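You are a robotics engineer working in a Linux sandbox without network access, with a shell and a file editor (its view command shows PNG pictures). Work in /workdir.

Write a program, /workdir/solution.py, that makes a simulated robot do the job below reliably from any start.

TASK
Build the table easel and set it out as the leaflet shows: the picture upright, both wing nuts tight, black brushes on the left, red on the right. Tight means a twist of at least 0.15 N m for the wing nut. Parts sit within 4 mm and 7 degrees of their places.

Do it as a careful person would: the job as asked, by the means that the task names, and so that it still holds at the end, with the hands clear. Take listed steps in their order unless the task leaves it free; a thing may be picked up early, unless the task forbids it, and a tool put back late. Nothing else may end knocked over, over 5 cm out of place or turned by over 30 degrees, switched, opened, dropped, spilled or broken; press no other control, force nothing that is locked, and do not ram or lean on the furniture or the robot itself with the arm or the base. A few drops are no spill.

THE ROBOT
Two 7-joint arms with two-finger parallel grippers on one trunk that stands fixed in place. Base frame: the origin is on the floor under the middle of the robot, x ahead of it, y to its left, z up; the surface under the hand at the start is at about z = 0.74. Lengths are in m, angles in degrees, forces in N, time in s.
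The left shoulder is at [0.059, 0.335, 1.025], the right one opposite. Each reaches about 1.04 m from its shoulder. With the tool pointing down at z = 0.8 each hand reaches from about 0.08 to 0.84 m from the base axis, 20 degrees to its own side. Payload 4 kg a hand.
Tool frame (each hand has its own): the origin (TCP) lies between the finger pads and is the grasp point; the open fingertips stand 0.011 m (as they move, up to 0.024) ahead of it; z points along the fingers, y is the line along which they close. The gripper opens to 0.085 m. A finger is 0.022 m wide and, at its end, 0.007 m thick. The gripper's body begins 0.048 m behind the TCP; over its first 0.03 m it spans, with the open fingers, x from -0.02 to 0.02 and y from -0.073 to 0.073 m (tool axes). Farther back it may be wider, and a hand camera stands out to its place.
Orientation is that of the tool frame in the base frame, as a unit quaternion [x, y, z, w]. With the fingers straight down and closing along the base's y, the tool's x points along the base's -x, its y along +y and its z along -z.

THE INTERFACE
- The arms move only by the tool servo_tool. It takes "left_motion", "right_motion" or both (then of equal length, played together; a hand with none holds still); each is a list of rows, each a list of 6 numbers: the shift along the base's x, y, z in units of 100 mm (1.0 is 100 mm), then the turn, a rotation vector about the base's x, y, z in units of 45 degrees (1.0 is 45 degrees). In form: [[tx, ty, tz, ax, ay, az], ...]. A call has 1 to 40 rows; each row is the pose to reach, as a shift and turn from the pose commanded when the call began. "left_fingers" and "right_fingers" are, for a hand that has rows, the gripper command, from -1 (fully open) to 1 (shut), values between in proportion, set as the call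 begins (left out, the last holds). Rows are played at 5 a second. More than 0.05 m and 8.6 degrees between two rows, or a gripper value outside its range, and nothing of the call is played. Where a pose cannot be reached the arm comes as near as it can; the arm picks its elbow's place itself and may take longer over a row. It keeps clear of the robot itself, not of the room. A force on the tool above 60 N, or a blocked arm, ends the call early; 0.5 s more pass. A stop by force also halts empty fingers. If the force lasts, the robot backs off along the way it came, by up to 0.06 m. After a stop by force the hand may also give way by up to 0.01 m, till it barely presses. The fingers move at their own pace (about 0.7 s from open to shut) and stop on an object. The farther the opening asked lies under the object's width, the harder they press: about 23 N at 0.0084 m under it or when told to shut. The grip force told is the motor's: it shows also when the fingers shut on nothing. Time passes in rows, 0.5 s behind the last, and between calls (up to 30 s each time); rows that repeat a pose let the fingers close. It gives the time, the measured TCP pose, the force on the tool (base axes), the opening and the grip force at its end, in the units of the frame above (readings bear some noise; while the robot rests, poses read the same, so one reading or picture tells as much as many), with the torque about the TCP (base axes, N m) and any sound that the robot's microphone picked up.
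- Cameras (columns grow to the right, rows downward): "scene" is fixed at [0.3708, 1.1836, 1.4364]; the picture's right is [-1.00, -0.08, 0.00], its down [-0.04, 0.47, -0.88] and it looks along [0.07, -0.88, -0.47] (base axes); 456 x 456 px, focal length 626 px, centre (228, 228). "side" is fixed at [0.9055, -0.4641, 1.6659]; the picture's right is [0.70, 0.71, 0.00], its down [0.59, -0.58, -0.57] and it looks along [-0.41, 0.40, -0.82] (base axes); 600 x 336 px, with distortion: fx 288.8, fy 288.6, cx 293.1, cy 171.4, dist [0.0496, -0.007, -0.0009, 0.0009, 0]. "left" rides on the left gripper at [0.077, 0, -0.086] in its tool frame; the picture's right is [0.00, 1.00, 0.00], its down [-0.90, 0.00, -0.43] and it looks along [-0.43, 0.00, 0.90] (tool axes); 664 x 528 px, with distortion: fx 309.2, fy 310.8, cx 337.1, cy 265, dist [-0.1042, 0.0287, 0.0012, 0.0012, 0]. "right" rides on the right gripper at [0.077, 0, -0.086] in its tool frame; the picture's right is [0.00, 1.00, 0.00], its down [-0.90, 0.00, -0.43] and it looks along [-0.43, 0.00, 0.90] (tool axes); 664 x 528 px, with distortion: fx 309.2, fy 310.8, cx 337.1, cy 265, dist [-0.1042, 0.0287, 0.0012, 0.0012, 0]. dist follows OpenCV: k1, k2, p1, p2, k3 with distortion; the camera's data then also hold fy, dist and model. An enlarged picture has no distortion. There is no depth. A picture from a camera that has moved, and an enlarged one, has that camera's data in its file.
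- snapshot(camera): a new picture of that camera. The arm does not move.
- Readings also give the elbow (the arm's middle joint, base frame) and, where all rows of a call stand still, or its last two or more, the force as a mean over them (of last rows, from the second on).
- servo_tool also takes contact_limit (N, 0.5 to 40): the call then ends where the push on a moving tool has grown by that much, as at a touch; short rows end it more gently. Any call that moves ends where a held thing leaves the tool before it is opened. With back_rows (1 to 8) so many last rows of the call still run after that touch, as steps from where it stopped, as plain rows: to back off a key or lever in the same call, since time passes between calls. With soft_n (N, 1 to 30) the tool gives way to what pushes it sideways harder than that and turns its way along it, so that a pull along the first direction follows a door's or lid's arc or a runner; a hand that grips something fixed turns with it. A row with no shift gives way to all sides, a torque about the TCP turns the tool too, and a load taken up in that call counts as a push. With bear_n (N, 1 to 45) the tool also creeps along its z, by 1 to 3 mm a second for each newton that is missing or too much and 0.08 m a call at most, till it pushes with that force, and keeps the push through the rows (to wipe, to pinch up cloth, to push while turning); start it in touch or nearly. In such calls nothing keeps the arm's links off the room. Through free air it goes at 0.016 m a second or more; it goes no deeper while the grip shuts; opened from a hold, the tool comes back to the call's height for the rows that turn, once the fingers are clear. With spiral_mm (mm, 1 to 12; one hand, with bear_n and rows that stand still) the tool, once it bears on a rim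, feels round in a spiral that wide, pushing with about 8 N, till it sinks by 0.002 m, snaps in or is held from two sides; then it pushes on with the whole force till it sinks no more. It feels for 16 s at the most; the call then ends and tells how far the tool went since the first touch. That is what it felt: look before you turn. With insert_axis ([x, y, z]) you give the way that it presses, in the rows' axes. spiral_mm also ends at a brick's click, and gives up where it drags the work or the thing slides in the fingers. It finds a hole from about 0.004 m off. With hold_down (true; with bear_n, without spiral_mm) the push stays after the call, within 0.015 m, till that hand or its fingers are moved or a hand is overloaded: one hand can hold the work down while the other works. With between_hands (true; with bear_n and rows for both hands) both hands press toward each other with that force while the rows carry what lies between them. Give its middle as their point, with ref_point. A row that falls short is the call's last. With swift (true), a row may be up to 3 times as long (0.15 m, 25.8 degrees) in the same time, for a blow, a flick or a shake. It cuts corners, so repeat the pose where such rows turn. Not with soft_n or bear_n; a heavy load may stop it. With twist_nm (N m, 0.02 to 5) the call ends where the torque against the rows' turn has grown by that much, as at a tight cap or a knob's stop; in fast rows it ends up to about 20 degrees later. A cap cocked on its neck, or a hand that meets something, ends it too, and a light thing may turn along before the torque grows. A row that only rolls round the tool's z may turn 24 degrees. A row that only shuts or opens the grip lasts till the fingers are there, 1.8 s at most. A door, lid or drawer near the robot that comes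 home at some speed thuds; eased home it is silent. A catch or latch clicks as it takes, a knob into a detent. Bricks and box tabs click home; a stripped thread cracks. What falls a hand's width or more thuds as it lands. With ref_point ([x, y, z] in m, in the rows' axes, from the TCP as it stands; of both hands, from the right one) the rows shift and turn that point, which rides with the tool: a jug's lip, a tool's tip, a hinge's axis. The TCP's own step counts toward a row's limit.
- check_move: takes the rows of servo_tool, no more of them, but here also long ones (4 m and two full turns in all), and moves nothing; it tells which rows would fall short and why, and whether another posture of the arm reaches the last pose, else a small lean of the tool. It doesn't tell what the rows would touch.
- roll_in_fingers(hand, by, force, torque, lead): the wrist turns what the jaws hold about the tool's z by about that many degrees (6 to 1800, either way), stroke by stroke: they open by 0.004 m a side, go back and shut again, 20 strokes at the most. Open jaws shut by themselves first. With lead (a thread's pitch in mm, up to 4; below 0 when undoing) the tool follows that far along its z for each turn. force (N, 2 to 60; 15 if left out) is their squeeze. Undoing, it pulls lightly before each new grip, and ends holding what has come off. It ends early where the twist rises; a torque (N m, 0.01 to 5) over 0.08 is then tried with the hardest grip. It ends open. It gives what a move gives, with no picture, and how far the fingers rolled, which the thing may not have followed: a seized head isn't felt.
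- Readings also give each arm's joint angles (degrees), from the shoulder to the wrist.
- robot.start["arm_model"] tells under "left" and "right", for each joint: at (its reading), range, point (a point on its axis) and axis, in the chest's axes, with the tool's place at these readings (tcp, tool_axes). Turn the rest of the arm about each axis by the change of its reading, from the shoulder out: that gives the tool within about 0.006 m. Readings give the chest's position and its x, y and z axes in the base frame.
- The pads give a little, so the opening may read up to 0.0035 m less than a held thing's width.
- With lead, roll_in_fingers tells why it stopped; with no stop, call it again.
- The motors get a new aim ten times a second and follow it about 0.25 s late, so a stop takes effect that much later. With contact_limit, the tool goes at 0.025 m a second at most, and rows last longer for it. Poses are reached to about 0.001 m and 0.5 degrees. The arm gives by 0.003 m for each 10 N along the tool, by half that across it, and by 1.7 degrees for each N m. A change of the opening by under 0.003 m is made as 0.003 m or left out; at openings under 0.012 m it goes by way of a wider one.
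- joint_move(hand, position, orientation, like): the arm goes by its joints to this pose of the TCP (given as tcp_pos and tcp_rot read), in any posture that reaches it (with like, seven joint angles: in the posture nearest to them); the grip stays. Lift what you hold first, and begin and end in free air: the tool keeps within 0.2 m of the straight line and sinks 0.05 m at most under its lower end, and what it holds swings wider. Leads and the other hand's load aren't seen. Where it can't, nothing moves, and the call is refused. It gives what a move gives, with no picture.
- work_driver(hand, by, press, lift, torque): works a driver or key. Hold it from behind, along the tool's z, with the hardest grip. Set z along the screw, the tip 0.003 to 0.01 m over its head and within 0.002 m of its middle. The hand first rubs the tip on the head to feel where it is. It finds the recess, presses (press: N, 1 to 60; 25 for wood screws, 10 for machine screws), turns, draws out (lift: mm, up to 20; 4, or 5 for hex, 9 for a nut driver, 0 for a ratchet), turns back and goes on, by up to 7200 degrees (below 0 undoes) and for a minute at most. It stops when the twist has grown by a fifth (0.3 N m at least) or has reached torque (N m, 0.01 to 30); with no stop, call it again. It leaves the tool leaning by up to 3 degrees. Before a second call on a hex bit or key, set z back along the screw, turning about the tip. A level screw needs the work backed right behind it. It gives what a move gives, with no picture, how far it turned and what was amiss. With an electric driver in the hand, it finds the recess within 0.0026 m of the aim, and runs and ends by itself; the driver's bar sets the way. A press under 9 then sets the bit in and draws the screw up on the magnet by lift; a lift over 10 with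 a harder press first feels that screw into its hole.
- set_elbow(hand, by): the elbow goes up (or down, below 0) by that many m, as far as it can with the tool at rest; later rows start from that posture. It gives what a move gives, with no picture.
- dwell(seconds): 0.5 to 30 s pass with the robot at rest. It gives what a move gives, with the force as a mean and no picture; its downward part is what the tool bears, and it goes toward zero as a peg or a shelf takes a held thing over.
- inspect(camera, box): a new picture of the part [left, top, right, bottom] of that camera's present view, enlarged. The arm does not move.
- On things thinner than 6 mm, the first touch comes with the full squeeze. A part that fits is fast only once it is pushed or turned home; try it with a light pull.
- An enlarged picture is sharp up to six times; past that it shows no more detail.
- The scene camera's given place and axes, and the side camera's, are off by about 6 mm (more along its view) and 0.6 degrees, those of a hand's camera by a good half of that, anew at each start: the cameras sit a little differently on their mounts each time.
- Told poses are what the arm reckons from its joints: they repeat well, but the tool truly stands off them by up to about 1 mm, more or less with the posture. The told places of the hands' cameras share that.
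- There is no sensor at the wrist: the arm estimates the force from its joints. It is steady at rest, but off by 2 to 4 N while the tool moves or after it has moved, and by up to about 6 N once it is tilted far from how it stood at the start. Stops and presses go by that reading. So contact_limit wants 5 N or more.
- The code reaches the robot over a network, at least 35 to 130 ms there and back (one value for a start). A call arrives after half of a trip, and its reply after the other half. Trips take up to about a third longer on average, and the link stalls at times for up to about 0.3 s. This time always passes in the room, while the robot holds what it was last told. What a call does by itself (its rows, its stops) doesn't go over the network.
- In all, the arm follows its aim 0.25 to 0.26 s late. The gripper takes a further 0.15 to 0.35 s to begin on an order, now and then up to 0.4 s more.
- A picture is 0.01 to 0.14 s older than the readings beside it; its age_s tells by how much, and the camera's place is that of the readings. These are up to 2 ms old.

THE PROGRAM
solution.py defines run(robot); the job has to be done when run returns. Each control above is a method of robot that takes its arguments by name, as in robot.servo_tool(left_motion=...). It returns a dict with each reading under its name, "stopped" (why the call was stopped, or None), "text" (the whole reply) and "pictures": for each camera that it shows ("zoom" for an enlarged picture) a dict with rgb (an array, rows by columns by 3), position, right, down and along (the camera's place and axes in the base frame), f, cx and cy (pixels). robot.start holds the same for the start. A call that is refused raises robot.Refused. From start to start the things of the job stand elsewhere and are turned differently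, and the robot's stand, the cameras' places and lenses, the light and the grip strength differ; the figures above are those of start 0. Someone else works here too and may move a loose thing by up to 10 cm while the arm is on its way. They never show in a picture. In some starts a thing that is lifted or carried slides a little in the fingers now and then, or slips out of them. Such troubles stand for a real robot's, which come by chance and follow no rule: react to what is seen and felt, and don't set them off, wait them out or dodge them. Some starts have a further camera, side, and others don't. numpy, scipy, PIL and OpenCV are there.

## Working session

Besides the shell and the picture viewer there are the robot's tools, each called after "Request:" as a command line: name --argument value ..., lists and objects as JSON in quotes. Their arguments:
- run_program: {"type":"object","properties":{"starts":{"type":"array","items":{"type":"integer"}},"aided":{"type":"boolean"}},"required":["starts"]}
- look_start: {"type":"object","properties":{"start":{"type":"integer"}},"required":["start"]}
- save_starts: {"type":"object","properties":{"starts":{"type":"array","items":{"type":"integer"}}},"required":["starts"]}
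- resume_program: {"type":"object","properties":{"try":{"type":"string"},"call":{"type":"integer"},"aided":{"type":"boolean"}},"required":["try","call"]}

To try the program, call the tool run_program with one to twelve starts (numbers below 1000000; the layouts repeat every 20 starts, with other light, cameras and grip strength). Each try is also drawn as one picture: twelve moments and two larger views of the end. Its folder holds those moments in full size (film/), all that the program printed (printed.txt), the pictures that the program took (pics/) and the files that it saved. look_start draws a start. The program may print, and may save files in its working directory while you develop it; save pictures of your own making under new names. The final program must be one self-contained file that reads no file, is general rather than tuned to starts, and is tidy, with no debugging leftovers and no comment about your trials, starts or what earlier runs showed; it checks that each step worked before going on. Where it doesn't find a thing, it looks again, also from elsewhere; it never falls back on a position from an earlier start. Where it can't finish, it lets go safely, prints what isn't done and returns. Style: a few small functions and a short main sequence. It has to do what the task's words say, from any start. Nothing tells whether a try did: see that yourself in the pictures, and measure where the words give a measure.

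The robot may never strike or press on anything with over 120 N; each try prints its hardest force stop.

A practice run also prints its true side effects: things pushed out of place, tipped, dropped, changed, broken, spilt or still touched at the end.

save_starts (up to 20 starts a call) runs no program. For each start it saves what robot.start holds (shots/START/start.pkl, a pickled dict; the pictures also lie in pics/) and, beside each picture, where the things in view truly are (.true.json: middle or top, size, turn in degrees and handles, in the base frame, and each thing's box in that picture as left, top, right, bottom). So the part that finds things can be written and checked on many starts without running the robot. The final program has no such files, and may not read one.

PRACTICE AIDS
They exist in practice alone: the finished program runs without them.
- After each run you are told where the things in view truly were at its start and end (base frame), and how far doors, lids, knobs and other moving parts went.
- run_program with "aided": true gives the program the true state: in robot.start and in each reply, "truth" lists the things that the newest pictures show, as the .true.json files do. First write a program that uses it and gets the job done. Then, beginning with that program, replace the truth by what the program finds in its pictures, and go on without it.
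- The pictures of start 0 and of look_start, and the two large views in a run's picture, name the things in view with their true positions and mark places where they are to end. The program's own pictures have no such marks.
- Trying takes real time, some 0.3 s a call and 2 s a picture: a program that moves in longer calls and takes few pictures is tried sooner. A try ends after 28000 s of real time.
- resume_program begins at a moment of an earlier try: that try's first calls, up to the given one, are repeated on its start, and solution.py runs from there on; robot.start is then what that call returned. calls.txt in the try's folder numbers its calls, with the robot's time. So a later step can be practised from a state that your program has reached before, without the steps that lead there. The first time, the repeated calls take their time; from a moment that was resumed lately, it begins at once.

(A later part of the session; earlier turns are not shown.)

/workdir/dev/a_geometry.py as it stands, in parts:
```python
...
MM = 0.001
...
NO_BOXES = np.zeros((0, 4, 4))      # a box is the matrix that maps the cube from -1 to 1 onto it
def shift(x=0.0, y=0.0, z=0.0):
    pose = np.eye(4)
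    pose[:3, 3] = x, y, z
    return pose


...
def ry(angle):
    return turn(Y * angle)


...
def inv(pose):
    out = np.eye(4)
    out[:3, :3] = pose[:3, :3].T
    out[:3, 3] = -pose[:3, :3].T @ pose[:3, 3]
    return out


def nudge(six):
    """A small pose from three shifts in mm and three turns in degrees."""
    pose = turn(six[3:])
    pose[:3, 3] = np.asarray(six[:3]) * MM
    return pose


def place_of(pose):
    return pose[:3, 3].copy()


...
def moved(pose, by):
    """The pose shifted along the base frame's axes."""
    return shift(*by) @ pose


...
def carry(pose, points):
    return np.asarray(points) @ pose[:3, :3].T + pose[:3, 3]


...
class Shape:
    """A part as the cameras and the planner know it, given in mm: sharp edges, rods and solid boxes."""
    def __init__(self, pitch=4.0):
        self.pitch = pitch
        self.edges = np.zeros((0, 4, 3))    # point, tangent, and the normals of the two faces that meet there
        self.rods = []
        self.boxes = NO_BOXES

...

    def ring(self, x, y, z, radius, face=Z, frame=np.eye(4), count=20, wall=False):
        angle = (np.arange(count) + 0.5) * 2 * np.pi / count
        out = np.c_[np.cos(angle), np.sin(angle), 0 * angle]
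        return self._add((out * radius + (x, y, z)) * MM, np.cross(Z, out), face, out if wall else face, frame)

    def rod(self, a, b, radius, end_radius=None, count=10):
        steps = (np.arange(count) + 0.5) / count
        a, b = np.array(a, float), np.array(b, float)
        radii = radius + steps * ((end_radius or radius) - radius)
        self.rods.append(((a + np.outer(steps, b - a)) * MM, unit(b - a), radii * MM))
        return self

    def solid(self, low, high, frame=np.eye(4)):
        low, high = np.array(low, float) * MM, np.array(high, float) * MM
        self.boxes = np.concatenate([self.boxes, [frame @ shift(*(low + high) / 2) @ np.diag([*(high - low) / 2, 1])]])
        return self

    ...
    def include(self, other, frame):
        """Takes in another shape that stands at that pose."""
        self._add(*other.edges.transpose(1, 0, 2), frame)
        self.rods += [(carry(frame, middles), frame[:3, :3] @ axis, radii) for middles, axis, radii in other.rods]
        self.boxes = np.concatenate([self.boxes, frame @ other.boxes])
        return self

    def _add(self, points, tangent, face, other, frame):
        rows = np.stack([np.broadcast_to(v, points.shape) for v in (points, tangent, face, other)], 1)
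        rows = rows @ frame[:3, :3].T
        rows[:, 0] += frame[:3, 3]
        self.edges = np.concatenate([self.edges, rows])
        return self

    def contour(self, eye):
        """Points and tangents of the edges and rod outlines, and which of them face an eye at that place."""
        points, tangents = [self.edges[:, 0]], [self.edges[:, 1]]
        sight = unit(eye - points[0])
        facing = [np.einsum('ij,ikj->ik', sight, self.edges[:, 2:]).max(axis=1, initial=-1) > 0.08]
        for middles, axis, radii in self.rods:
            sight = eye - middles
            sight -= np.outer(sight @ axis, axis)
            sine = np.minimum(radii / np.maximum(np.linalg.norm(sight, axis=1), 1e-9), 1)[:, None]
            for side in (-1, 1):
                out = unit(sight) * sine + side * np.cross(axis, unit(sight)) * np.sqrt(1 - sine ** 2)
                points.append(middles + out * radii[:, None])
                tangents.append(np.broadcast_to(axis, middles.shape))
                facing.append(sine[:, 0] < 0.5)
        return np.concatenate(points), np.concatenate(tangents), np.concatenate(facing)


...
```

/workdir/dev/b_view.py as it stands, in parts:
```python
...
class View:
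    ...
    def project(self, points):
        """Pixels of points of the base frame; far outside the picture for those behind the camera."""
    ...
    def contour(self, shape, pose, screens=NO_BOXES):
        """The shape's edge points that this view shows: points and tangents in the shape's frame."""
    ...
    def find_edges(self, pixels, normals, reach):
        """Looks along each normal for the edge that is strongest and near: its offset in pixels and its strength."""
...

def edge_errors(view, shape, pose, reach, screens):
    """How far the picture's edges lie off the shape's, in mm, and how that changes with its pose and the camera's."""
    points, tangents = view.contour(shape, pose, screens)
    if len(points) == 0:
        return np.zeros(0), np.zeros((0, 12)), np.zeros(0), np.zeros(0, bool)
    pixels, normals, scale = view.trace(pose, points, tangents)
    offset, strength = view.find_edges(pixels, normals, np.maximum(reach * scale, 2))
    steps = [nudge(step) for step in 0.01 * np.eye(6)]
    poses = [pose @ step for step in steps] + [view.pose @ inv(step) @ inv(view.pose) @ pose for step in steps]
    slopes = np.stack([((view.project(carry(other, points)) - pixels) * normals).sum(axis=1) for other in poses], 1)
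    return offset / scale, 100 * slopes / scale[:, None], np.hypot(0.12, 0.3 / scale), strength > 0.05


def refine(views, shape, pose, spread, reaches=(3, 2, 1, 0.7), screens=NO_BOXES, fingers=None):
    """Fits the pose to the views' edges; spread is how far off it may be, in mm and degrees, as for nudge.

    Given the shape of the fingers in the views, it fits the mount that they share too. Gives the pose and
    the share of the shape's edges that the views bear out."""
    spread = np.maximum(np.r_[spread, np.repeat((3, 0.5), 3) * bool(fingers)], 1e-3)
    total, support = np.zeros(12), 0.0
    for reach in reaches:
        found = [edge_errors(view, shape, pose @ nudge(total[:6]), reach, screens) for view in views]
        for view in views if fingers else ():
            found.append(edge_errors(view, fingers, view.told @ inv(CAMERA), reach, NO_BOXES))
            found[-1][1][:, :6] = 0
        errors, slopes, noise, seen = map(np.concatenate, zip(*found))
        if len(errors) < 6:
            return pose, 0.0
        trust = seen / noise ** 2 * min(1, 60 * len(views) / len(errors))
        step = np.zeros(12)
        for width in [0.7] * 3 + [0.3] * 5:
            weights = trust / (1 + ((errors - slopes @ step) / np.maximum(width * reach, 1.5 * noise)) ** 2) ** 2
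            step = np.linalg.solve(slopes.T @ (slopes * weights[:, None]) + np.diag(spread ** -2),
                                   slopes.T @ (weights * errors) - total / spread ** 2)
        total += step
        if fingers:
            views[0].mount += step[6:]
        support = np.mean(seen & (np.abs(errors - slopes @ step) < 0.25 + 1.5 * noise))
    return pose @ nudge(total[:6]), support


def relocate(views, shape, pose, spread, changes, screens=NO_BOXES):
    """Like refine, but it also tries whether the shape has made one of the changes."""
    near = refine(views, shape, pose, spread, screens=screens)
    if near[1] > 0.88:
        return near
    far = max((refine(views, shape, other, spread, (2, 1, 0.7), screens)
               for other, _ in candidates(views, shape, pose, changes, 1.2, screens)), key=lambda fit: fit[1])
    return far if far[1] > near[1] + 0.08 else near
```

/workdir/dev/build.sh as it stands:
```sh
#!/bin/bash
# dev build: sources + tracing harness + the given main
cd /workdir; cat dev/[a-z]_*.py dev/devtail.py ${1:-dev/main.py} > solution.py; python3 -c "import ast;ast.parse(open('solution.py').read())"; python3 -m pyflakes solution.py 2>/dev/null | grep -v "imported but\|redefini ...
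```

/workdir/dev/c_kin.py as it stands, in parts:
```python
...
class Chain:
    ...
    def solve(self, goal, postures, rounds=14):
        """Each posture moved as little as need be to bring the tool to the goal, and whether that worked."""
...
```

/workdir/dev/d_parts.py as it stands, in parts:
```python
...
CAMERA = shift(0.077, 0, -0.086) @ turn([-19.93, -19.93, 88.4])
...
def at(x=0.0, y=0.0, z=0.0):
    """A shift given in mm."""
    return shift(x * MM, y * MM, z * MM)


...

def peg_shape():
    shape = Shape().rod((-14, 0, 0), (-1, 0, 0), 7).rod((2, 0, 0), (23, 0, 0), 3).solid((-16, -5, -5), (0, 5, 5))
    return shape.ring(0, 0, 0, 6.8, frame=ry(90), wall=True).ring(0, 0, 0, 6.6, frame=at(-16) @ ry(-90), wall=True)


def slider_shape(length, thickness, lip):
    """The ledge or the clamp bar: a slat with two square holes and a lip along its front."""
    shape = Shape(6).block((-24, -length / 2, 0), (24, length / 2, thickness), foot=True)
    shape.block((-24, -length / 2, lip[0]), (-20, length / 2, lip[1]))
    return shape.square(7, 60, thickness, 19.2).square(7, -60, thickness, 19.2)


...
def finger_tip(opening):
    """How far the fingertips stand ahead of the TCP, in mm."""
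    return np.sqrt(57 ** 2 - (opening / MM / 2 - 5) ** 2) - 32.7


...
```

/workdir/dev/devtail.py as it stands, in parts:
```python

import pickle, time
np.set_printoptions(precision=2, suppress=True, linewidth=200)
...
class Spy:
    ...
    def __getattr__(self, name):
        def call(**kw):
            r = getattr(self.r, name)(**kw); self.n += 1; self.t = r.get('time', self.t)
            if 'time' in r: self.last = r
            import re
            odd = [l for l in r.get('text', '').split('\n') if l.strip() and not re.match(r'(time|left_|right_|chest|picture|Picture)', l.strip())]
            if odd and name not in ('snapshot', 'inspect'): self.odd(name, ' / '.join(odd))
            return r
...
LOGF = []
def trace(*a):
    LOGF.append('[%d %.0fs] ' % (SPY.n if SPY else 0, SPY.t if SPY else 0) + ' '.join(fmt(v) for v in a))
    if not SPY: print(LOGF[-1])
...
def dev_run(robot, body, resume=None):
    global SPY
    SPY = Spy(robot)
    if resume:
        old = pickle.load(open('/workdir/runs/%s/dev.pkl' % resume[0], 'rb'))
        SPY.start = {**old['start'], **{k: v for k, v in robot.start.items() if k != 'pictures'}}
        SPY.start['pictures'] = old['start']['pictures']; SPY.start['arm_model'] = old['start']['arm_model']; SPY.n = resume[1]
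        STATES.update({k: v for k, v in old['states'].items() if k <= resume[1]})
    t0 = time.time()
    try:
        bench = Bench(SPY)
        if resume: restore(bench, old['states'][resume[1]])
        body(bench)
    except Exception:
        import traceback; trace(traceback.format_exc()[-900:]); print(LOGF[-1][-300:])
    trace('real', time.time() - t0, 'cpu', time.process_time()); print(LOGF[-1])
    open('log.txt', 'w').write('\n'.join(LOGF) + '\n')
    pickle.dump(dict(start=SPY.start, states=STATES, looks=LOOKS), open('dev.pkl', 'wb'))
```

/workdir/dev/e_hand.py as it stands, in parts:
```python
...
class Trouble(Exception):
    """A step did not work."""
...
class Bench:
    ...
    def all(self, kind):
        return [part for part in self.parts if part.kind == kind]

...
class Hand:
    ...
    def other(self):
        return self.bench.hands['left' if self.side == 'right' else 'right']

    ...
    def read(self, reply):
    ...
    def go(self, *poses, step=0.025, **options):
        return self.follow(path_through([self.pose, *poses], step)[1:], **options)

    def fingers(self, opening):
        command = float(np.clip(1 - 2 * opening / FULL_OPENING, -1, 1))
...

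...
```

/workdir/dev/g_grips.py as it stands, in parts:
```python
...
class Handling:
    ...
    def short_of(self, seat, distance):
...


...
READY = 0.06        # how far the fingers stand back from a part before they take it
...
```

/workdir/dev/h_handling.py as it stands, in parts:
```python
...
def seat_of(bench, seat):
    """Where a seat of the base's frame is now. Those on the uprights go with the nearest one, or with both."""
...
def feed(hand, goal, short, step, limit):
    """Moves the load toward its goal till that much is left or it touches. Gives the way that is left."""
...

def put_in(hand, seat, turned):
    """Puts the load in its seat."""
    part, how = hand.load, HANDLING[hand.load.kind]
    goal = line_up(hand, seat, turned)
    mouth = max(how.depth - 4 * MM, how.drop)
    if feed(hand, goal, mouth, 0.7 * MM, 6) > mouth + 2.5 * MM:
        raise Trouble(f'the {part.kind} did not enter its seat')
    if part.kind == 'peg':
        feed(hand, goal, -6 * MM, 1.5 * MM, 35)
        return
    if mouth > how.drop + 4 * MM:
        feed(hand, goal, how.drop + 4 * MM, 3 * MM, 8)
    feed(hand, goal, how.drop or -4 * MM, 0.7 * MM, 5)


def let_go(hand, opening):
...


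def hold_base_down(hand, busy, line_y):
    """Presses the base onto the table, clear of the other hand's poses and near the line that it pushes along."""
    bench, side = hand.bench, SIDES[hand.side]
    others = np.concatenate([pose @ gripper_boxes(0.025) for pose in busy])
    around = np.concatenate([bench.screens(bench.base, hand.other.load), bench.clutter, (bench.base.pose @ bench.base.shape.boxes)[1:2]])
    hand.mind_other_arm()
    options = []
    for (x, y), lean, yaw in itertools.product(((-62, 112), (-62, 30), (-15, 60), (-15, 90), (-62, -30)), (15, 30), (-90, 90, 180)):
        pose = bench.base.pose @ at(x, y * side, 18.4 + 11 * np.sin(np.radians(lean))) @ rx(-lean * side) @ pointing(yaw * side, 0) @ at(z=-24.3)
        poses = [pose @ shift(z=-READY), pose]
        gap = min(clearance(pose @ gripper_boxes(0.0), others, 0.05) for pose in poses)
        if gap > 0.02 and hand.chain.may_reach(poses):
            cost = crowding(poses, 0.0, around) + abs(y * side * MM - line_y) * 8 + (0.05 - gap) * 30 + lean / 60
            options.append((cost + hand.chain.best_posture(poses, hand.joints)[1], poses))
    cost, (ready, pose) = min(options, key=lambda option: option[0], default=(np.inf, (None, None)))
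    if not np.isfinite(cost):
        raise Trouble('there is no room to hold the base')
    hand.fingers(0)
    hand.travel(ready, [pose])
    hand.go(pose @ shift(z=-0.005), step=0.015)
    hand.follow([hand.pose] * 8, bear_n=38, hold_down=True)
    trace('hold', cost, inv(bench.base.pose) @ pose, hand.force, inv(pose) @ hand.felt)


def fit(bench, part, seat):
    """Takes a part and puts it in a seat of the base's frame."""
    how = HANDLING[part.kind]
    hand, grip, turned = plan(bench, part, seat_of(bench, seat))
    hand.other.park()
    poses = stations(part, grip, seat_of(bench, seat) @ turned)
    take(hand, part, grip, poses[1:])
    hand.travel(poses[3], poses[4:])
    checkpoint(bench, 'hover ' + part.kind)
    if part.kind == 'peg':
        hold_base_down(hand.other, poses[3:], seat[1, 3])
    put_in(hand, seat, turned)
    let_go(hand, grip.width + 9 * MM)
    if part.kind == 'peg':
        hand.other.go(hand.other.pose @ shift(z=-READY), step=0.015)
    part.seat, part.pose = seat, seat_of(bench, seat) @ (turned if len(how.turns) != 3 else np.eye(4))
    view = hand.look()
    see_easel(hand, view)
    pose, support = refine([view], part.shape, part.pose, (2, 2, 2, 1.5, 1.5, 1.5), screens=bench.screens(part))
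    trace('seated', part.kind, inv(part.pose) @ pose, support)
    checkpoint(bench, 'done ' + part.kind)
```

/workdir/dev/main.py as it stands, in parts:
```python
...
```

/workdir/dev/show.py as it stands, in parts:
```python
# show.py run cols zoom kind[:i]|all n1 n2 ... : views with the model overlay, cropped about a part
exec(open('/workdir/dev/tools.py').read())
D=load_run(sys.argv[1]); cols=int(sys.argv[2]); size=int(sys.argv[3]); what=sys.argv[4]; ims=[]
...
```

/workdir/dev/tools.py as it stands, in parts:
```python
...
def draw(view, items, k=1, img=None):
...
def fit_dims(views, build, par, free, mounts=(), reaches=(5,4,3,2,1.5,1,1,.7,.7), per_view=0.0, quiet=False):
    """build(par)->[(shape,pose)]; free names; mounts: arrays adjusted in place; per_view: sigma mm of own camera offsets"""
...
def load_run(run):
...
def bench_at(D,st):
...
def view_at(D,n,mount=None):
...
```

```bash
cd /workdir; cat > dev/log.sh <<'EOF'
#!/bin/bash
# log.sh run [pattern]: the run's log without the routine lines
grep -v "  upright <\|^ *[~^]*$\|^    " /workdir/runs/$1*/log.txt | grep -E "${2:-.}" | cut -c1-${W:-230}
EOF
chmod +x dev/log.sh; dev/log.sh 012
```

```text
[77 135s] plan peg 2 right <-22.9 0.0 18.3|0.0 165.0 0.0> <0.0 0.0 0.0|30.0 0.0 0.0>
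[78 139s]   * servo_tool left joints allow a turn about the tool's z of: [100.0, -310.0]
[79 141s]   * servo_tool right joints allow a turn about the tool's z of: [310.0, -40.0]
[80 144s]   * servo_tool right joints allow a turn about the tool's z of: [360.0, -90.0]
[81 144s] lying peg <1.7 -0.1 0.4|-0.0 0.1 -0.8> 0.918
[82 146s]   * servo_tool right joints allow a turn about the tool's z of: [360.0, -90.0]
[83 148s]   * servo_tool right joints allow a turn about the tool's z of: [360.0, -90.0]
[84 149s]   * servo_tool right joints allow a turn about the tool's z of: [360.0, -90.0]
[84 149s] gripped 14 14 [0.5 1.5 0.3]
[85 151s]   * servo_tool right joints allow a turn about the tool's z of: [360.0, -90.0]
[85 151s] lifted 14 [-1.1  0.9  0.1] [-0.08 -0.4  -0.01]
[86 154s]   * servo_tool right joints allow a turn about the tool's z of: [360.0, -80.0]
[86 154s] === checkpoint hover peg
[87 155s]   * servo_tool left joints allow a turn about the tool's z of: [100.0, -310.0]
[88 159s]   * servo_tool left joints allow a turn about the tool's z of: [250.0, -230.0]
[89 160s]   * servo_tool left joints allow a turn about the tool's z of: [250.0, -230.0]
[90 162s]   * servo_tool left joints allow a turn about the tool's z of: [250.0, -230.0]
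[90 162s] hold 2.5 <-62.0 124.1 44.9|150.0 0.0 0.0> [-7.3 17.6 34.4] <1.6 0.7 2.5|0.3 0.3 -0.1>
[91 162s] held peg <-1.4 0.5 -0.7|-0.2 2.4 0.1> 0.774
[91 162s] base <2.1 -0.1 0.5|0.1 -0.0 0.4> 0.919
[91 162s] off <-39.9 -0.9 -1.8|0.1 2.3 -0.8>
[92 164s]   * servo_tool right joints allow a turn about the tool's z of: [360.0, -80.0]
[93 164s] held peg <-0.3 0.0 0.2|0.0 0.3 0.1> 0.871
[93 164s] base <-0.0 -0.1 -0.0|0.0 -0.0 0.1> 0.888
[93 164s] off <-31.8 0.3 0.1|0.2 0.3 -0.1>
[94 165s]   * servo_tool right joints allow a turn about the tool's z of: [360.0, -80.0]
[95 165s] held peg <-0.2 0.0 0.5|-0.0 -0.3 -0.1> 0.871
[95 165s] base <-0.0 -0.0 -0.1|-0.0 -0.0 -0.0> 0.889
[95 165s] off <-29.0 -0.4 -0.2|0.2 -0.4 0.3>
[96 168s]   * servo_tool right joints allow a turn about the tool's z of: [360.0, -80.0]
[96 168s] feed 22.8 None [-2.39 -0.88 -2.15] [-0.19 -0.4   0.13] <-22.8 0.4 -0.9|-0.3 0.2 -0.2>
[97 173s]   * servo_tool right joints allow a turn about the tool's z of: [360.0, -70.0]
[97 173s] feed 7.85 None [-19.12  -2.26   0.85] [-0.14  0.09 -0.06] <-7.8 0.8 -5.0|-0.6 1.6 -0.1>
[98 175s]   * servo_tool right joints allow a turn about the tool's z of: [360.0, -70.0]
[99 176s]   * servo_tool right joints allow a turn about the tool's z of: [360.0, -70.0]
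[100 177s]   * servo_tool right joints allow a turn about the tool's z of: [360.0, -70.0]
[101 179s]   * servo_tool left joints allow a turn about the tool's z of: [250.0, -230.0]
[102 179s] base <-0.2 -0.1 0.4|-0.1 -0.0 0.0> 0.909
[102 179s] seated peg <-1.6 0.1 -2.1|0.0 -0.7 -0.2> 0.469
[102 179s] === checkpoint done peg
[102 179s] plan peg 1.9 right <-22.9 0.0 18.3|0.0 165.0 0.0> <0.0 0.0 0.0|30.0 0.0 0.0>
[103 183s]   * servo_tool left joints allow a turn about the tool's z of: [160.0, -190.0]
[103 183s] short <380.0 450.0 1100.0|179.9 6.5 -0.0> <379.2 442.1 1087.1|179.3 6.6 0.3> [-45.    5.1 -27.2  94.3   1.7  81.3  13.5] [-46.42   5.34 -28.35  91.64   2.55  83.66  13.78]
[103 183s]   File "solution.py", line 1317, in dev_run
  File "solution.py", line 1329, in body
  File "solution.py", line 1236, in fit
  File "solution.py", line 846, in park
  File "solution.py", line 840, in rise_to
  File "solution.py", line 823, in travel_to_easiest
  File "solution.py", line 777, in travel
<run_path>.Trouble: the arm fell short
[103 183s] real 58.2 cpu 4.13
```

```bash
cd /workdir; python3 - <<'EOF'
p='dev/devtail.py'; s=open(p).read()
s=s.replace("r'(time|left_|right_|chest|picture|Picture)'","r'(time|left_|right_|chest|picture|Picture|\\w+ joints allow)'")
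s=s.replace("trace(traceback.format_exc()[-900:]); print(LOGF[-1][-300:])","e = traceback.format_exc(); trace('EXC', ' < '.join(re.findall(r'line (\\d+, in \\w+)', e)[::-1][:6]), e.strip().split('\\n')[-1]); print(LOGF[-1][-300:])")
s=s.replace("import pickle, time","import pickle, time, re").replace("            import re\n","")
open(p,'w').write(s)
p='dev/h_handling.py'; s=open(p).read()
s=s.replace('''    if part.kind == 'peg':
        feed(hand, goal, -6 * MM, 1.5 * MM, 35)
        return
''','''    if part.kind == 'peg':
        shove(hand, how.short_of(goal, 13 * MM) @ inv(hand.hold), goal[:3, 0], 17)
        return
''')
s=s.replace('''def put_in(''','''def shove(hand, goal, way, limit):
    """Pushes the tool along the way to the goal with up to limit N, making up for the arm's give. Then it eases off."""
    calm = hand.force
    for _ in range(40):
        error = place_of(goal) - place_of(hand.felt)
        left, push = error @ way, (calm - hand.force) @ way
        trace('  shove', left * 1000, push, (error - left * way) * 1000)
        if left < 0.3 * MM or push > limit:
            break
        if hand.go(moved(hand.pose, 0.7 * (error - left * way) + min(left + MM, 3.5 * MM) * way), step=2 * MM):
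            raise Trouble('the push was stopped')
    hand.go(hand.felt, step=3 * MM)
    return left


def press_peg_home(hand, seat):
    """Pushes on the peg's head with the leading edge of the shut fingertips."""
    home = seat_of(hand.bench, seat)
    way, slant = home[:3, 0], shift(*carry(home, -0.016 * X) - place_of(hand.pose)) @ hand.pose
    pushing = slant @ at(11, 0, -finger_tip(0) + 1)
    hand.go(moved(hand.pose, -0.02 * way), step=0.008)
    hand.go(moved(pushing, -0.027 * way), step=0.008)
    hand.fingers(0)
    left = shove(hand, moved(pushing, 1.5 * MM * way), way, 36)
    hand.go(moved(hand.pose, -0.006 * way))
    return left


def put_in(''')
s=s.replace('''    let_go(hand, grip.width + 9 * MM)
    if part.kind == 'peg':
        hand.other.go(hand.other.pose @ shift(z=-READY), step=0.015)
''','''    if part.kind == 'peg':
        hand.fingers(grip.width + 9 * MM)
        hand.load = None
        press_peg_home(hand, seat)
        hand.other.go(hand.other.pose @ shift(z=-READY), step=0.015)
        hand.other.pose = hand.other.felt
    let_go(hand, grip.width + 9 * MM)
''')
s=s.replace("(15, 30), (-90, 90, 180)","(5, 15, 25), (-90, 90, 180)").replace("+ lean / 60\n","+ lean / 20\n")
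open(p,'w').write(s)
EOF
dev/build.sh
```

```text
(no output)
```

Request:
resume_program --try "009_start0" --call 77

```text
start 0: the program ran to its end; ended at 168 s after 19 calls; force stops 0; side effects: te base is still touched; te peg0 is still touched; picture: runs/013_start0/film.png
truly, at the start (base frame, m): easel base middle [0.531, 0.049, 0.77], turned -86.0 degrees; easel upright middle [0.656, 0.425, 0.859], turned -89.0 degrees; ledge peg middle [0.484, -0.165, 0.761], turned -90.0 degrees; steel washer middle [0.48, -0.265, 0.756], turned -90.0 degrees; blue water pot middle [0.358, -0.309, 0.761], turned 43.0 degrees; easel upright middle [0.657, 0.305, 0.859], turned -89.0 degrees; ledge peg middle [0.484, -0.215, 0.761], turned -90.0 degrees; steel washer middle [0.48, -0.315, 0.756], turned -90.0 degrees; blue water pot middle [0.731, -0.359, 0.761], turned 106.0 degrees; easel ledge middle [0.549, 0.364, 0.757], turned -89.0 degrees; painted landscape block middle [0.604, 0.364, 0.798], turned -89.0 degrees; easel clamp bar middle [0.484, 0.363, 0.758], turned -89.0 degrees; easel head rail middle [0.421, 0.362, 0.758], turned -89.0 degrees; four well china palette middle [0.541, -0.24, 0.754], turned -90.0 degrees; black mop paintbrush middle [0.658, -0.165, 0.83], turned -90.0 degrees; black mop paintbrush middle [0.658, -0.265, 0.83], turned -90.0 degrees
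truly, at the end (base frame, m): easel base middle [0.531, 0.049, 0.77], turned -86.0 degrees; easel upright middle [0.601, 0.114, 0.875], turned -86.0 degrees; ledge peg middle [0.559, 0.112, 0.821], turned -92.0 degrees; steel washer middle [0.48, -0.265, 0.756], turned -90.0 degrees; blue water pot middle [0.358, -0.309, 0.761], turned 43.0 degrees; easel upright middle [0.61, -0.006, 0.875], turned -86.0 degrees; ledge peg middle [0.484, -0.215, 0.761], turned -90.0 degrees; steel washer middle [0.48, -0.315, 0.756], turned -90.0 degrees; blue water pot middle [0.731, -0.359, 0.761], turned 106.0 degrees; easel ledge middle [0.549, 0.364, 0.757], turned -89.0 degrees; painted landscape block middle [0.604, 0.364, 0.798], turned -89.0 degrees; easel clamp bar middle [0.484, 0.363, 0.758], turned -89.0 degrees; easel head rail middle [0.421, 0.362, 0.758], turned -89.0 degrees; four well china palette middle [0.541, -0.24, 0.754], turned -90.0 degrees; black mop paintbrush middle [0.658, -0.165, 0.83], turned -90.0 degrees; black mop paintbrush middle [0.658, -0.265, 0.83], turned -90.0 degrees
[96 168s] EXC 1220, in put_in < 1271, in fit < 1360, in body < 1348, in dev_run <run_path>.Trouble: the peg did not enter its seat
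[96 168s] real 36.5 cpu 2.71
```

```bash
cd /workdir; dev/log.sh 013 | tail -14;  python3 dev/show.py 013 3 500 peg:0:32 91 93 95
```

```text
[86 154s] === checkpoint hover peg
[90 162s] hold 3.19 <-62.0 118.3 44.7|165.0 0.0 0.0> [-8.5  7.6 36.9] <1.7 1.8 1.0|0.2 0.3 -0.2>
[91 162s] held peg <-1.6 0.6 0.6|-0.1 1.9 0.2> 0.79
[91 162s] base <1.9 -0.1 0.4|0.0 -0.0 0.4> 0.877
[91 162s] off <-38.6 0.3 -2.5|0.0 1.6 -0.9>
[93 163s] held peg <-0.2 0.1 -0.0|-0.0 0.5 -0.1> 0.823
[93 163s] base <0.1 -0.1 -0.0|0.1 0.0 0.0> 0.911
[93 163s] off <-32.7 0.5 0.1|0.0 0.3 0.1>
[95 164s] held peg <0.0 -0.1 -0.4|0.1 0.4 0.2> 0.806
[95 164s] base <-0.1 0.1 0.2|-0.0 -0.0 -0.0> 0.905
[95 164s] off <-29.7 -0.9 0.1|0.0 0.8 -0.2>
[96 168s] feed 25.2 None [-3.49  0.58 -1.95] [-0.11 -0.39  0.2 ] <-25.2 0.6 -0.5|0.2 -0.0 -0.0>
[96 168s] EXC 1220, in put_in < 1271, in fit < 1360, in body < 1348, in dev_run <run_path>.Trouble: the peg did not enter its seat
[96 168s] real 36.5 cpu 2.71
```

View /tmp/a.png

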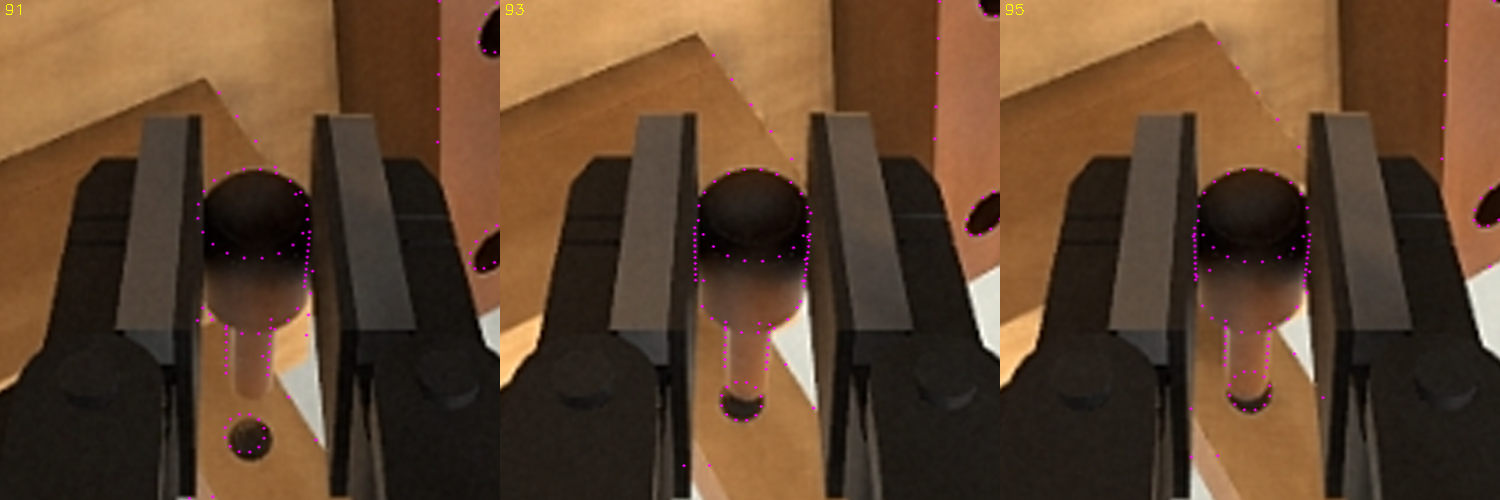

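```bash
cd /workdir; python3 - <<'EOF'
p='dev/a_geometry.py'; s=open(p).read()
s=s.replace('''        self.rods = []
''','''        self.soft = np.zeros(0, bool)       # rounded edges, which show only as an outline
        self.rods = []
''')
s=s.replace('''count=20, wall=False):''','''count=20, wall=False, soft=False):''')
s=s.replace('''face, out if wall else face, frame)''','''face, out if wall or soft else face, frame, soft)''')
s=s.replace('''self._add(*other.edges.transpose(1, 0, 2), frame)''','''self._add(*other.edges.transpose(1, 0, 2), frame, other.soft)''')
s=s.replace('''    def _add(self, points, tangent, face, other, frame):''','''    def _add(self, points, tangent, face, other, frame, soft=False):''')
s=s.replace('''        self.edges = np.concatenate([self.edges, rows])
''','''        self.edges = np.concatenate([self.edges, rows])
        self.soft = np.concatenate([self.soft, np.broadcast_to(soft, len(rows))])
''')
s=s.replace('''        facing = [np.einsum('ij,ikj->ik', sight, self.edges[:, 2:]).max(axis=1, initial=-1) > 0.08]
''','''        faces = np.einsum('ij,ikj->ik', sight, self.edges[:, 2:]) > 0.08
        facing = [faces.any(axis=1) & ~(self.soft & faces.all(axis=1))]
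''')
open(p,'w').write(s)
p='dev/b_view.py'; s=open(p).read()
a=s.index('def edge_errors'); b=s.index('def relocate')
s=s[:a]+'''def edge_errors(view, shape, pose, reach, screens):
    """How far the picture's edges lie off the shape's, in mm, and how that changes with its pose, the camera's and its size."""
    points, tangents = view.contour(shape, pose, screens)
    if len(points) < 2:
        return np.zeros(0), np.zeros((0, 13)), np.zeros(0), np.zeros(0, bool)
    pixels, normals, scale = view.trace(pose, points, tangents)
    offset, strength = view.find_edges(pixels, normals, np.maximum(reach * scale, 2))
    steps = [nudge(step) for step in 0.01 * np.eye(6)]
    poses = [pose @ step for step in steps] + [view.pose @ inv(step) @ inv(view.pose) @ pose for step in steps]
    middle, growth = points.mean(axis=0), 1 + 0.01 * MM / np.linalg.norm(points.std(axis=0))
    poses.append(pose @ shift(*middle) @ np.diag([growth, growth, growth, 1]) @ shift(*-middle))
    slopes = np.stack([((view.project(carry(other, points)) - pixels) * normals).sum(axis=1) for other in poses], 1)
    return offset / scale, 100 * slopes / scale[:, None], np.hypot(0.12, 0.3 / scale), strength > 0.05


def refine(views, shape, pose, spread, reaches=(3, 2, 1, 0.7), screens=NO_BOXES, fingers=None):
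    """Fits the pose to the views' edges; spread is how far off it may be, in mm and degrees, as for nudge.

    Given the shape of the fingers in the views, it fits the mount that they share too. Gives the pose and
    the share of the shape's edges that the views bear out."""
    spread = np.maximum(np.r_[spread, np.repeat((3, 0.5), 3) * bool(fingers), 0.2], 1e-3)
    total, support = np.zeros(13), 0.0
    for reach in reaches:
        found = [edge_errors(view, shape, pose @ nudge(total[:6]), reach, screens) for view in views]
        for view in views if fingers else ():
            found.append(edge_errors(view, fingers, view.told @ inv(CAMERA), reach, NO_BOXES))
            found[-1][1][:, [0, 1, 2, 3, 4, 5, 12]] = 0
        errors, slopes, noise, seen = map(np.concatenate, zip(*found))
        if len(errors) < 6:
            return pose, 0.0
        trust = seen / noise ** 2 * min(1, 60 * len(views) / len(errors))
        step = np.zeros(13)
        for width in [0.7] * 3 + [0.3] * 5:
            weights = trust / (1 + ((errors - slopes @ step) / np.maximum(width * reach, 1.5 * noise)) ** 2) ** 2
            step = np.linalg.solve(slopes.T @ (slopes * weights[:, None]) + np.diag(spread ** -2),
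                                   slopes.T @ (weights * errors) - total / spread ** 2)
        total[:12] += step[:12]
        if fingers:
            views[0].mount += step[6:12]
        support = np.mean(seen & (np.abs(errors - slopes @ step) < 0.25 + 1.5 * noise))
    return pose @ nudge(total[:6]), support


'''+s[b:]
open(p,'w').write(s)
EOF
cat > /tmp/f.py <<'EOF'
exec(open('/workdir/dev/tools.py').read())
D=load_run('009'); D2=load_run('010')
vs=[view_at(D,81),view_at(D,104)]
v=view_at(D2,104); v2=view_at(D2,129)
def shape(p):
    s=Shape().rod((-13,0,0),(-2,0,0),p['R']).rod((2,0,0),(22,0,0),p['r']).solid((-15,-4.5,-4.5),(-1,4.5,4.5))
    s.ring(0,0,0,p['r0'],frame=at(p['x0'])@ry(90),soft=True).ring(0,0,0,p['r1'],frame=at(p['x1'])@ry(-90),soft=True).ring(0,0,0,p['r2'],frame=at(p['x2'])@ry(90),soft=True,count=12)
    return s
b=bench_at(D,D['looks'][[l['n'] for l in D['looks']].index(81)]['state']); P=b.all('peg')[0].pose
par=dict(R=7,r=3,r0=6.7,x0=-.3,r1=6.5,x1=-15.5,r2=2.5,x2=25,x=1.3,y=0,z=0)
v=vs[0]
p=fit_dims([v],lambda p:[(shape(p),P@at(p['x'],p['y'],p['z']))],par,['R','r0','r1','x1','x','y','x2'],reaches=(2,1,.7,.5))
im=draw(v,[(shape(p),P@at(p['x'],p['y'],p['z']))],1.5); cv2.imwrite('/tmp/a.png',im)
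EOF
python3 /tmp/f.py
```

```text
n 62 inl 0.98 med 0.022
{'R': 7.06, 'r0': 7.07, 'r1': 6.61, 'x1': -15.47, 'x': 1.09, 'y': 0.12, 'x2': 25.17}
```

View /tmp/a.png

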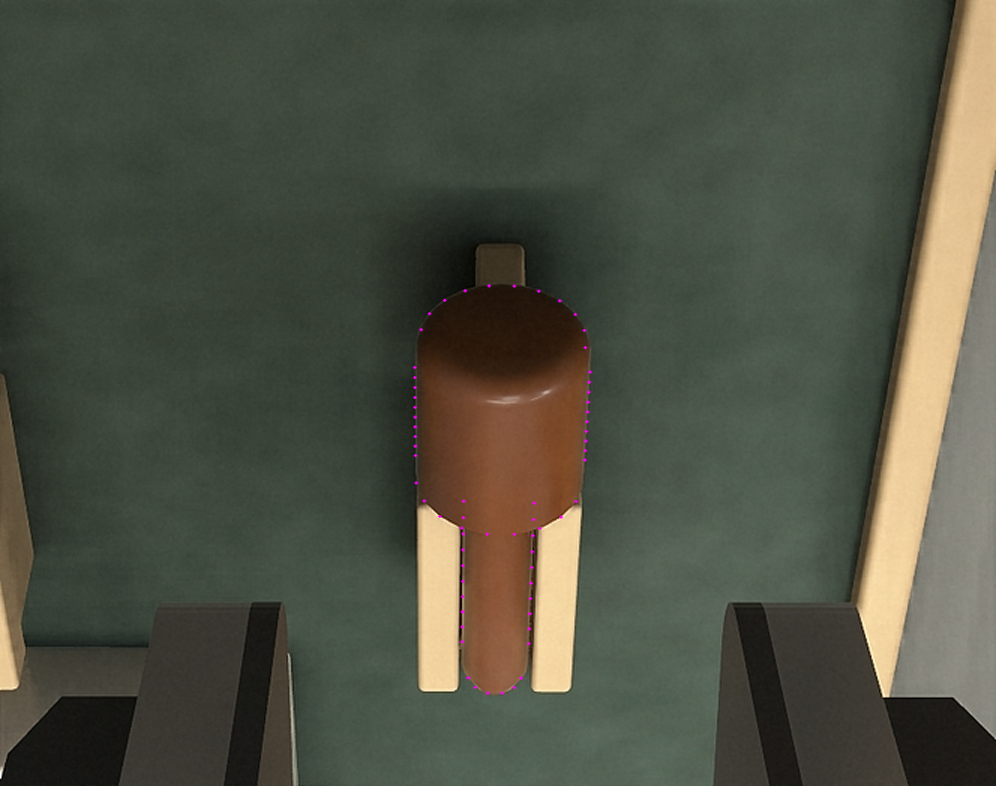

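```bash
cd /workdir; python3 - <<'EOF'
p='dev/d_parts.py'; s=open(p).read()
a=s.index('def peg_shape'); b=s.index('def slider_shape')
s=s[:a]+'''def peg_shape():
    shape = Shape().rod((-13, 0, 0), (-1, 0, 0), 7).rod((5, 0, 0), (22, 0, 0), 3).solid((-16, -5, -5), (0, 5, 5))
    shape.ring(0, 0, -0.2, 7, frame=ry(90), soft=True).ring(0, 0, 15.45, 6.6, frame=ry(-90), soft=True)
    return shape.ring(0, 0, 25.2, 2.5, frame=ry(90), count=16, soft=True).solid((0, -2, -2), (25, 2, 2))


'''+s[b:]
open(p,'w').write(s)
p='dev/h_handling.py'; s=open(p).read()
s=s.replace('''    if part.kind == 'peg':
        shove(hand, how.short_of(goal, 13 * MM) @ inv(hand.hold), goal[:3, 0], 17)
        return
''','')
s=s.replace('''    mouth = max(how.depth - 4 * MM, how.drop)
''','''    if part.kind == 'peg':
        if shove(hand, how.short_of(goal, 14 * MM) @ inv(hand.hold), goal[:3, 0], 15) > 7 * MM:
            raise Trouble('the peg did not enter its hole')
        return
    mouth = max(how.depth - 4 * MM, how.drop)
''')
open(p,'w').write(s)
EOF
dev/build.sh
```

```text
(no output)
```

Request:
resume_program --try "009_start0" --call 77

```text
start 0: the program ran to its end; ended at 239 s after 84 calls; force stops 0; side effects: te base is still touched; te peg1 is still touched; picture: runs/014_start0/film.png
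truly, at the start (base frame, m): easel base middle [0.531, 0.049, 0.77], turned -86.0 degrees; easel upright middle [0.656, 0.425, 0.859], turned -89.0 degrees; ledge peg middle [0.484, -0.165, 0.761], turned -90.0 degrees; steel washer middle [0.48, -0.265, 0.756], turned -90.0 degrees; blue water pot middle [0.358, -0.309, 0.761], turned 43.0 degrees; easel upright middle [0.657, 0.305, 0.859], turned -89.0 degrees; ledge peg middle [0.484, -0.215, 0.761], turned -90.0 degrees; steel washer middle [0.48, -0.315, 0.756], turned -90.0 degrees; blue water pot middle [0.731, -0.359, 0.761], turned 106.0 degrees; easel ledge middle [0.549, 0.364, 0.757], turned -89.0 degrees; painted landscape block middle [0.604, 0.364, 0.798], turned -89.0 degrees; easel clamp bar middle [0.484, 0.363, 0.758], turned -89.0 degrees; easel head rail middle [0.421, 0.362, 0.758], turned -89.0 degrees; four well china palette middle [0.541, -0.24, 0.754], turned -90.0 degrees; black mop paintbrush middle [0.658, -0.165, 0.83], turned -90.0 degrees; black mop paintbrush middle [0.658, -0.265, 0.83], turned -90.0 degrees
truly, at the end (base frame, m): easel base middle [0.532, 0.049, 0.77], turned -86.0 degrees; easel upright middle [0.602, 0.114, 0.875], turned -86.0 degrees; ledge peg middle [0.585, 0.113, 0.815], turned -91.0 degrees; steel washer middle [0.48, -0.266, 0.756], turned -90.0 degrees; blue water pot middle [0.358, -0.309, 0.761], turned 43.0 degrees; easel upright middle [0.61, -0.005, 0.875], turned -86.0 degrees; ledge peg middle [0.568, -0.009, 0.819], turned -94.0 degrees; steel washer middle [0.481, -0.316, 0.756], turned -90.0 degrees; blue water pot middle [0.731, -0.359, 0.761], turned 106.0 degrees; easel ledge middle [0.549, 0.364, 0.757], turned -89.0 degrees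; painted landscape block middle [0.604, 0.364, 0.798], turned -89.0 degrees; easel clamp bar middle [0.484, 0.363, 0.758], turned -89.0 degrees; easel head rail middle [0.421, 0.362, 0.758], turned -89.0 degrees; four well china palette middle [0.541, -0.241, 0.754], turned -90.0 degrees; black mop paintbrush middle [0.658, -0.165, 0.83], turned -90.0 degrees; black mop paintbrush middle [0.658, -0.265, 0.83], turned -90.0 degrees
[161 239s] EXC 1226, in put_in < 1278, in fit < 1367, in body < 1355, in dev_run <run_path>.Trouble: the peg did not enter its hole
[161 239s] real 125 cpu 5.62
```

```bash
cd /workdir; dev/log.sh 014 | tail -n +4 | sed 's/  shove/ s/' 
```

```text
[85 150s] lifted 14 [-0.3  1.2 -1.2] [-0.2  -0.35  0.  ]
[86 152s] === checkpoint hover peg
[90 161s] hold 3.16 <-62.0 118.3 44.7|165.0 0.0 0.0> [-8.9  8.5 35.8] <1.5 1.6 1.0|0.1 0.3 -0.2>
[91 161s] held peg <-0.6 -1.7 0.9|0.7 -0.8 0.3> 0.877
[91 161s] base <2.0 -0.1 0.4|0.0 -0.0 0.4> 0.902
[91 161s] off <-39.9 -2.0 0.1|-0.8 -0.8 -0.9>
[93 163s] held peg <-0.1 -0.1 0.3|0.0 -0.5 -0.1> 0.875
[93 163s] base <0.1 -0.0 -0.0|0.0 -0.0 -0.0> 0.86
[93 163s] off <-32.4 0.4 0.1|-0.1 -0.7 0.1>
[95 164s] held peg <-0.2 -0.1 0.1|-0.0 0.1 -0.2> 0.892
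[95 164s] base <0.0 0.0 0.2|0.0 -0.0 -0.0> 0.835
[95 164s] off <-29.6 0.1 -0.6|0.2 0.5 0.3>
[95 164s]  s 15.4 0 [ 0.09 -0.1   0.4 ]
[96 165s]  s 11.7 0.0254 [-0.05  0.17 -0.2 ]
[97 166s]  s 9.01 1.88 [-0.08  0.17 -0.33]
[98 167s]  s 6.97 4.95 [ 0.01 -0.18 -0.02]
[99 168s]  s 5.66 7.43 [ 0.1  -0.18  0.43]
[100 169s]  s 3.65 8.8 [ 0.16 -0.44  0.64]
[101 170s]  s 2.21 12.7 [ 0.27 -0.83  1.07]
[102 171s]  s -0.636 13 [ 0.25 -0.92  0.92]
[107 177s]  s 27.5 0 [0.04 0.69 0.46]
[108 178s]  s 24.2 0.467 [ 0.08 -0.96  0.02]
[109 179s]  s 20.4 -0.0151 [-0.03  0.92  0.19]
[110 180s]  s 17.6 0.762 [-0.11  0.22 -0.45]
[111 181s]  s 17.1 5.21 [ 0.06 -0.14  0.26]
[112 182s]  s 16.7 10.1 [ 0.25 -1.21  0.79]
[113 183s]  s 16.4 15.1 [ 0.33 -1.69  1.02]
[114 184s]  s 16.2 18.1 [ 0.33 -1.78  1.  ]
[115 185s]  s 16 22.7 [ 0.31 -1.96  0.84]
[116 186s]  s 15.5 27.1 [ 0.36 -2.03  1.06]
[117 187s]  s 1.94 14.6 [-0.37  1.88 -1.16]
[118 188s]  s 0.68 17.7 [-0.33  1.27 -1.21]
[119 189s]  s 0.569 20.5 [-0.33  0.88 -1.33]
[120 190s]  s 0.535 25.7 [-0.29  0.68 -1.23]
[121 191s]  s 0.43 28.4 [-0.29  0.59 -1.25]
[122 191s]  s 0.424 30.4 [-0.28  0.48 -1.25]
[123 192s]  s 0.324 32.8 [-0.29  0.49 -1.27]
[124 193s]  s 0.397 34.5 [-0.16 -0.11 -0.86]
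[125 194s]  s 0.433 35 [ 0.01 -0.72 -0.25]
[126 194s]  s 0.353 35.2 [ 0.08 -1.01  0.04]
[127 195s]  s 0.247 36.6 [ 0.09 -1.11  0.02]
[134 203s] base <0.9 -0.3 0.1|-0.1 -0.1 0.0> 0.955
[134 203s] seated peg <-0.4 -0.4 -0.2|-0.0 0.4 -1.4> 0.95
[134 203s] === checkpoint done peg
[134 203s] plan peg 1.99 right <-22.9 0.0 18.3|0.0 165.0 0.0> <0.0 0.0 0.0|30.0 0.0 0.0>
[138 210s] lying peg <1.2 -1.4 0.1|-0.0 0.4 0.4> 0.956
[141 215s] gripped 14 14 [-0.2 -0.2  0.2]
[142 217s] lifted 14 [ 0.8  1.1 -0.8] [-0.11 -0.2  -0.08]
[143 219s] === checkpoint hover peg
[147 228s] hold 2.15 <-62.0 32.1 43.6|175.0 -0.0 -0.0> [-9.7  6.8 36.6] <0.4 0.7 0.2|0.4 0.2 -0.2>
[148 228s] held peg <0.1 0.5 1.0|-0.3 -2.5 -0.6> 0.831
[148 228s] base <-0.9 0.0 -0.1|0.0 -0.0 0.1> 0.962
[148 228s] off <-37.7 -0.2 0.4|0.2 -2.4 0.6>
[150 229s] held peg <-0.1 0.0 0.9|-0.0 -1.2 -0.1> 0.788
[150 229s] base <0.2 0.0 -0.1|0.0 0.0 0.0> 0.97
[150 229s] off <-32.3 0.4 -0.9|-0.0 -1.1 0.3>
[152 230s] held peg <3.4 -0.0 0.5|0.0 -6.1 -0.1> 0.868
[152 230s] base <-0.1 -0.1 -0.2|0.0 -0.0 0.0> 0.965
[152 230s] off <-30.4 -0.0 2.1|-0.3 -6.1 0.0>
[154 232s] held peg <0.0 -0.0 1.3|-0.0 -2.4 -0.2> 0.809
[154 232s] base <0.1 0.4 0.3|0.0 0.0 -0.0> 0.949
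[154 232s] off <-32.1 0.2 -0.5|0.1 -2.6 0.4>
[156 234s] held peg <-0.6 -0.0 0.7|-0.0 0.1 -0.3> 0.809
[156 234s] base <-0.4 -0.1 0.0|0.0 -0.0 0.0> 0.961
[156 234s] off <-28.4 -0.5 -1.0|-0.2 0.3 0.1>
[156 234s]  s 14.3 0 [ 0.21 -0.08  1.02]
[157 235s]  s 10.7 0.661 [ 0.21 -0.31  0.94]
[158 236s]  s 10.5 7.95 [0.08 0.01 0.41]
[159 237s]  s 10.4 11.8 [ 0.11 -0.49  0.39]
[160 238s]  s 9.86 16.4 [ 0.23 -0.95  0.79]
[161 239s] EXC 1226, in put_in < 1278, in fit < 1367, in body < 1355, in dev_run <run_path>.Trouble: the peg did not enter its hole
[161 239s] real 125 cpu 5.62
```

```bash
cd /workdir; dev/log.sh 014 | head -4; python3 dev/show.py 014 4 420 peg:1:30 148 150 152p 154; cp /tmp/a.png /tmp/b.png;  python3 dev/show.py 014 4 420 peg:0:30 81 91 95 134;  python3 -c "
import cv2,numpy as np;cv2.imwrite('/tmp/a.png',np.vstack([cv2.imread('/tmp/b.png'),cv2.imread('/tmp/a.png')]))"
```

```text
[77 135s] plan peg 2 right <-22.9 0.0 18.3|0.0 165.0 0.0> <0.0 0.0 0.0|30.0 0.0 0.0>
[81 144s] lying peg <1.7 0.0 0.1|-0.0 0.5 -0.0> 0.957
[84 149s] gripped 14 14 [-0.4  2.7  2. ]
[85 150s] lifted 14 [-0.3  1.2 -1.2] [-0.2  -0.35  0.  ]
```

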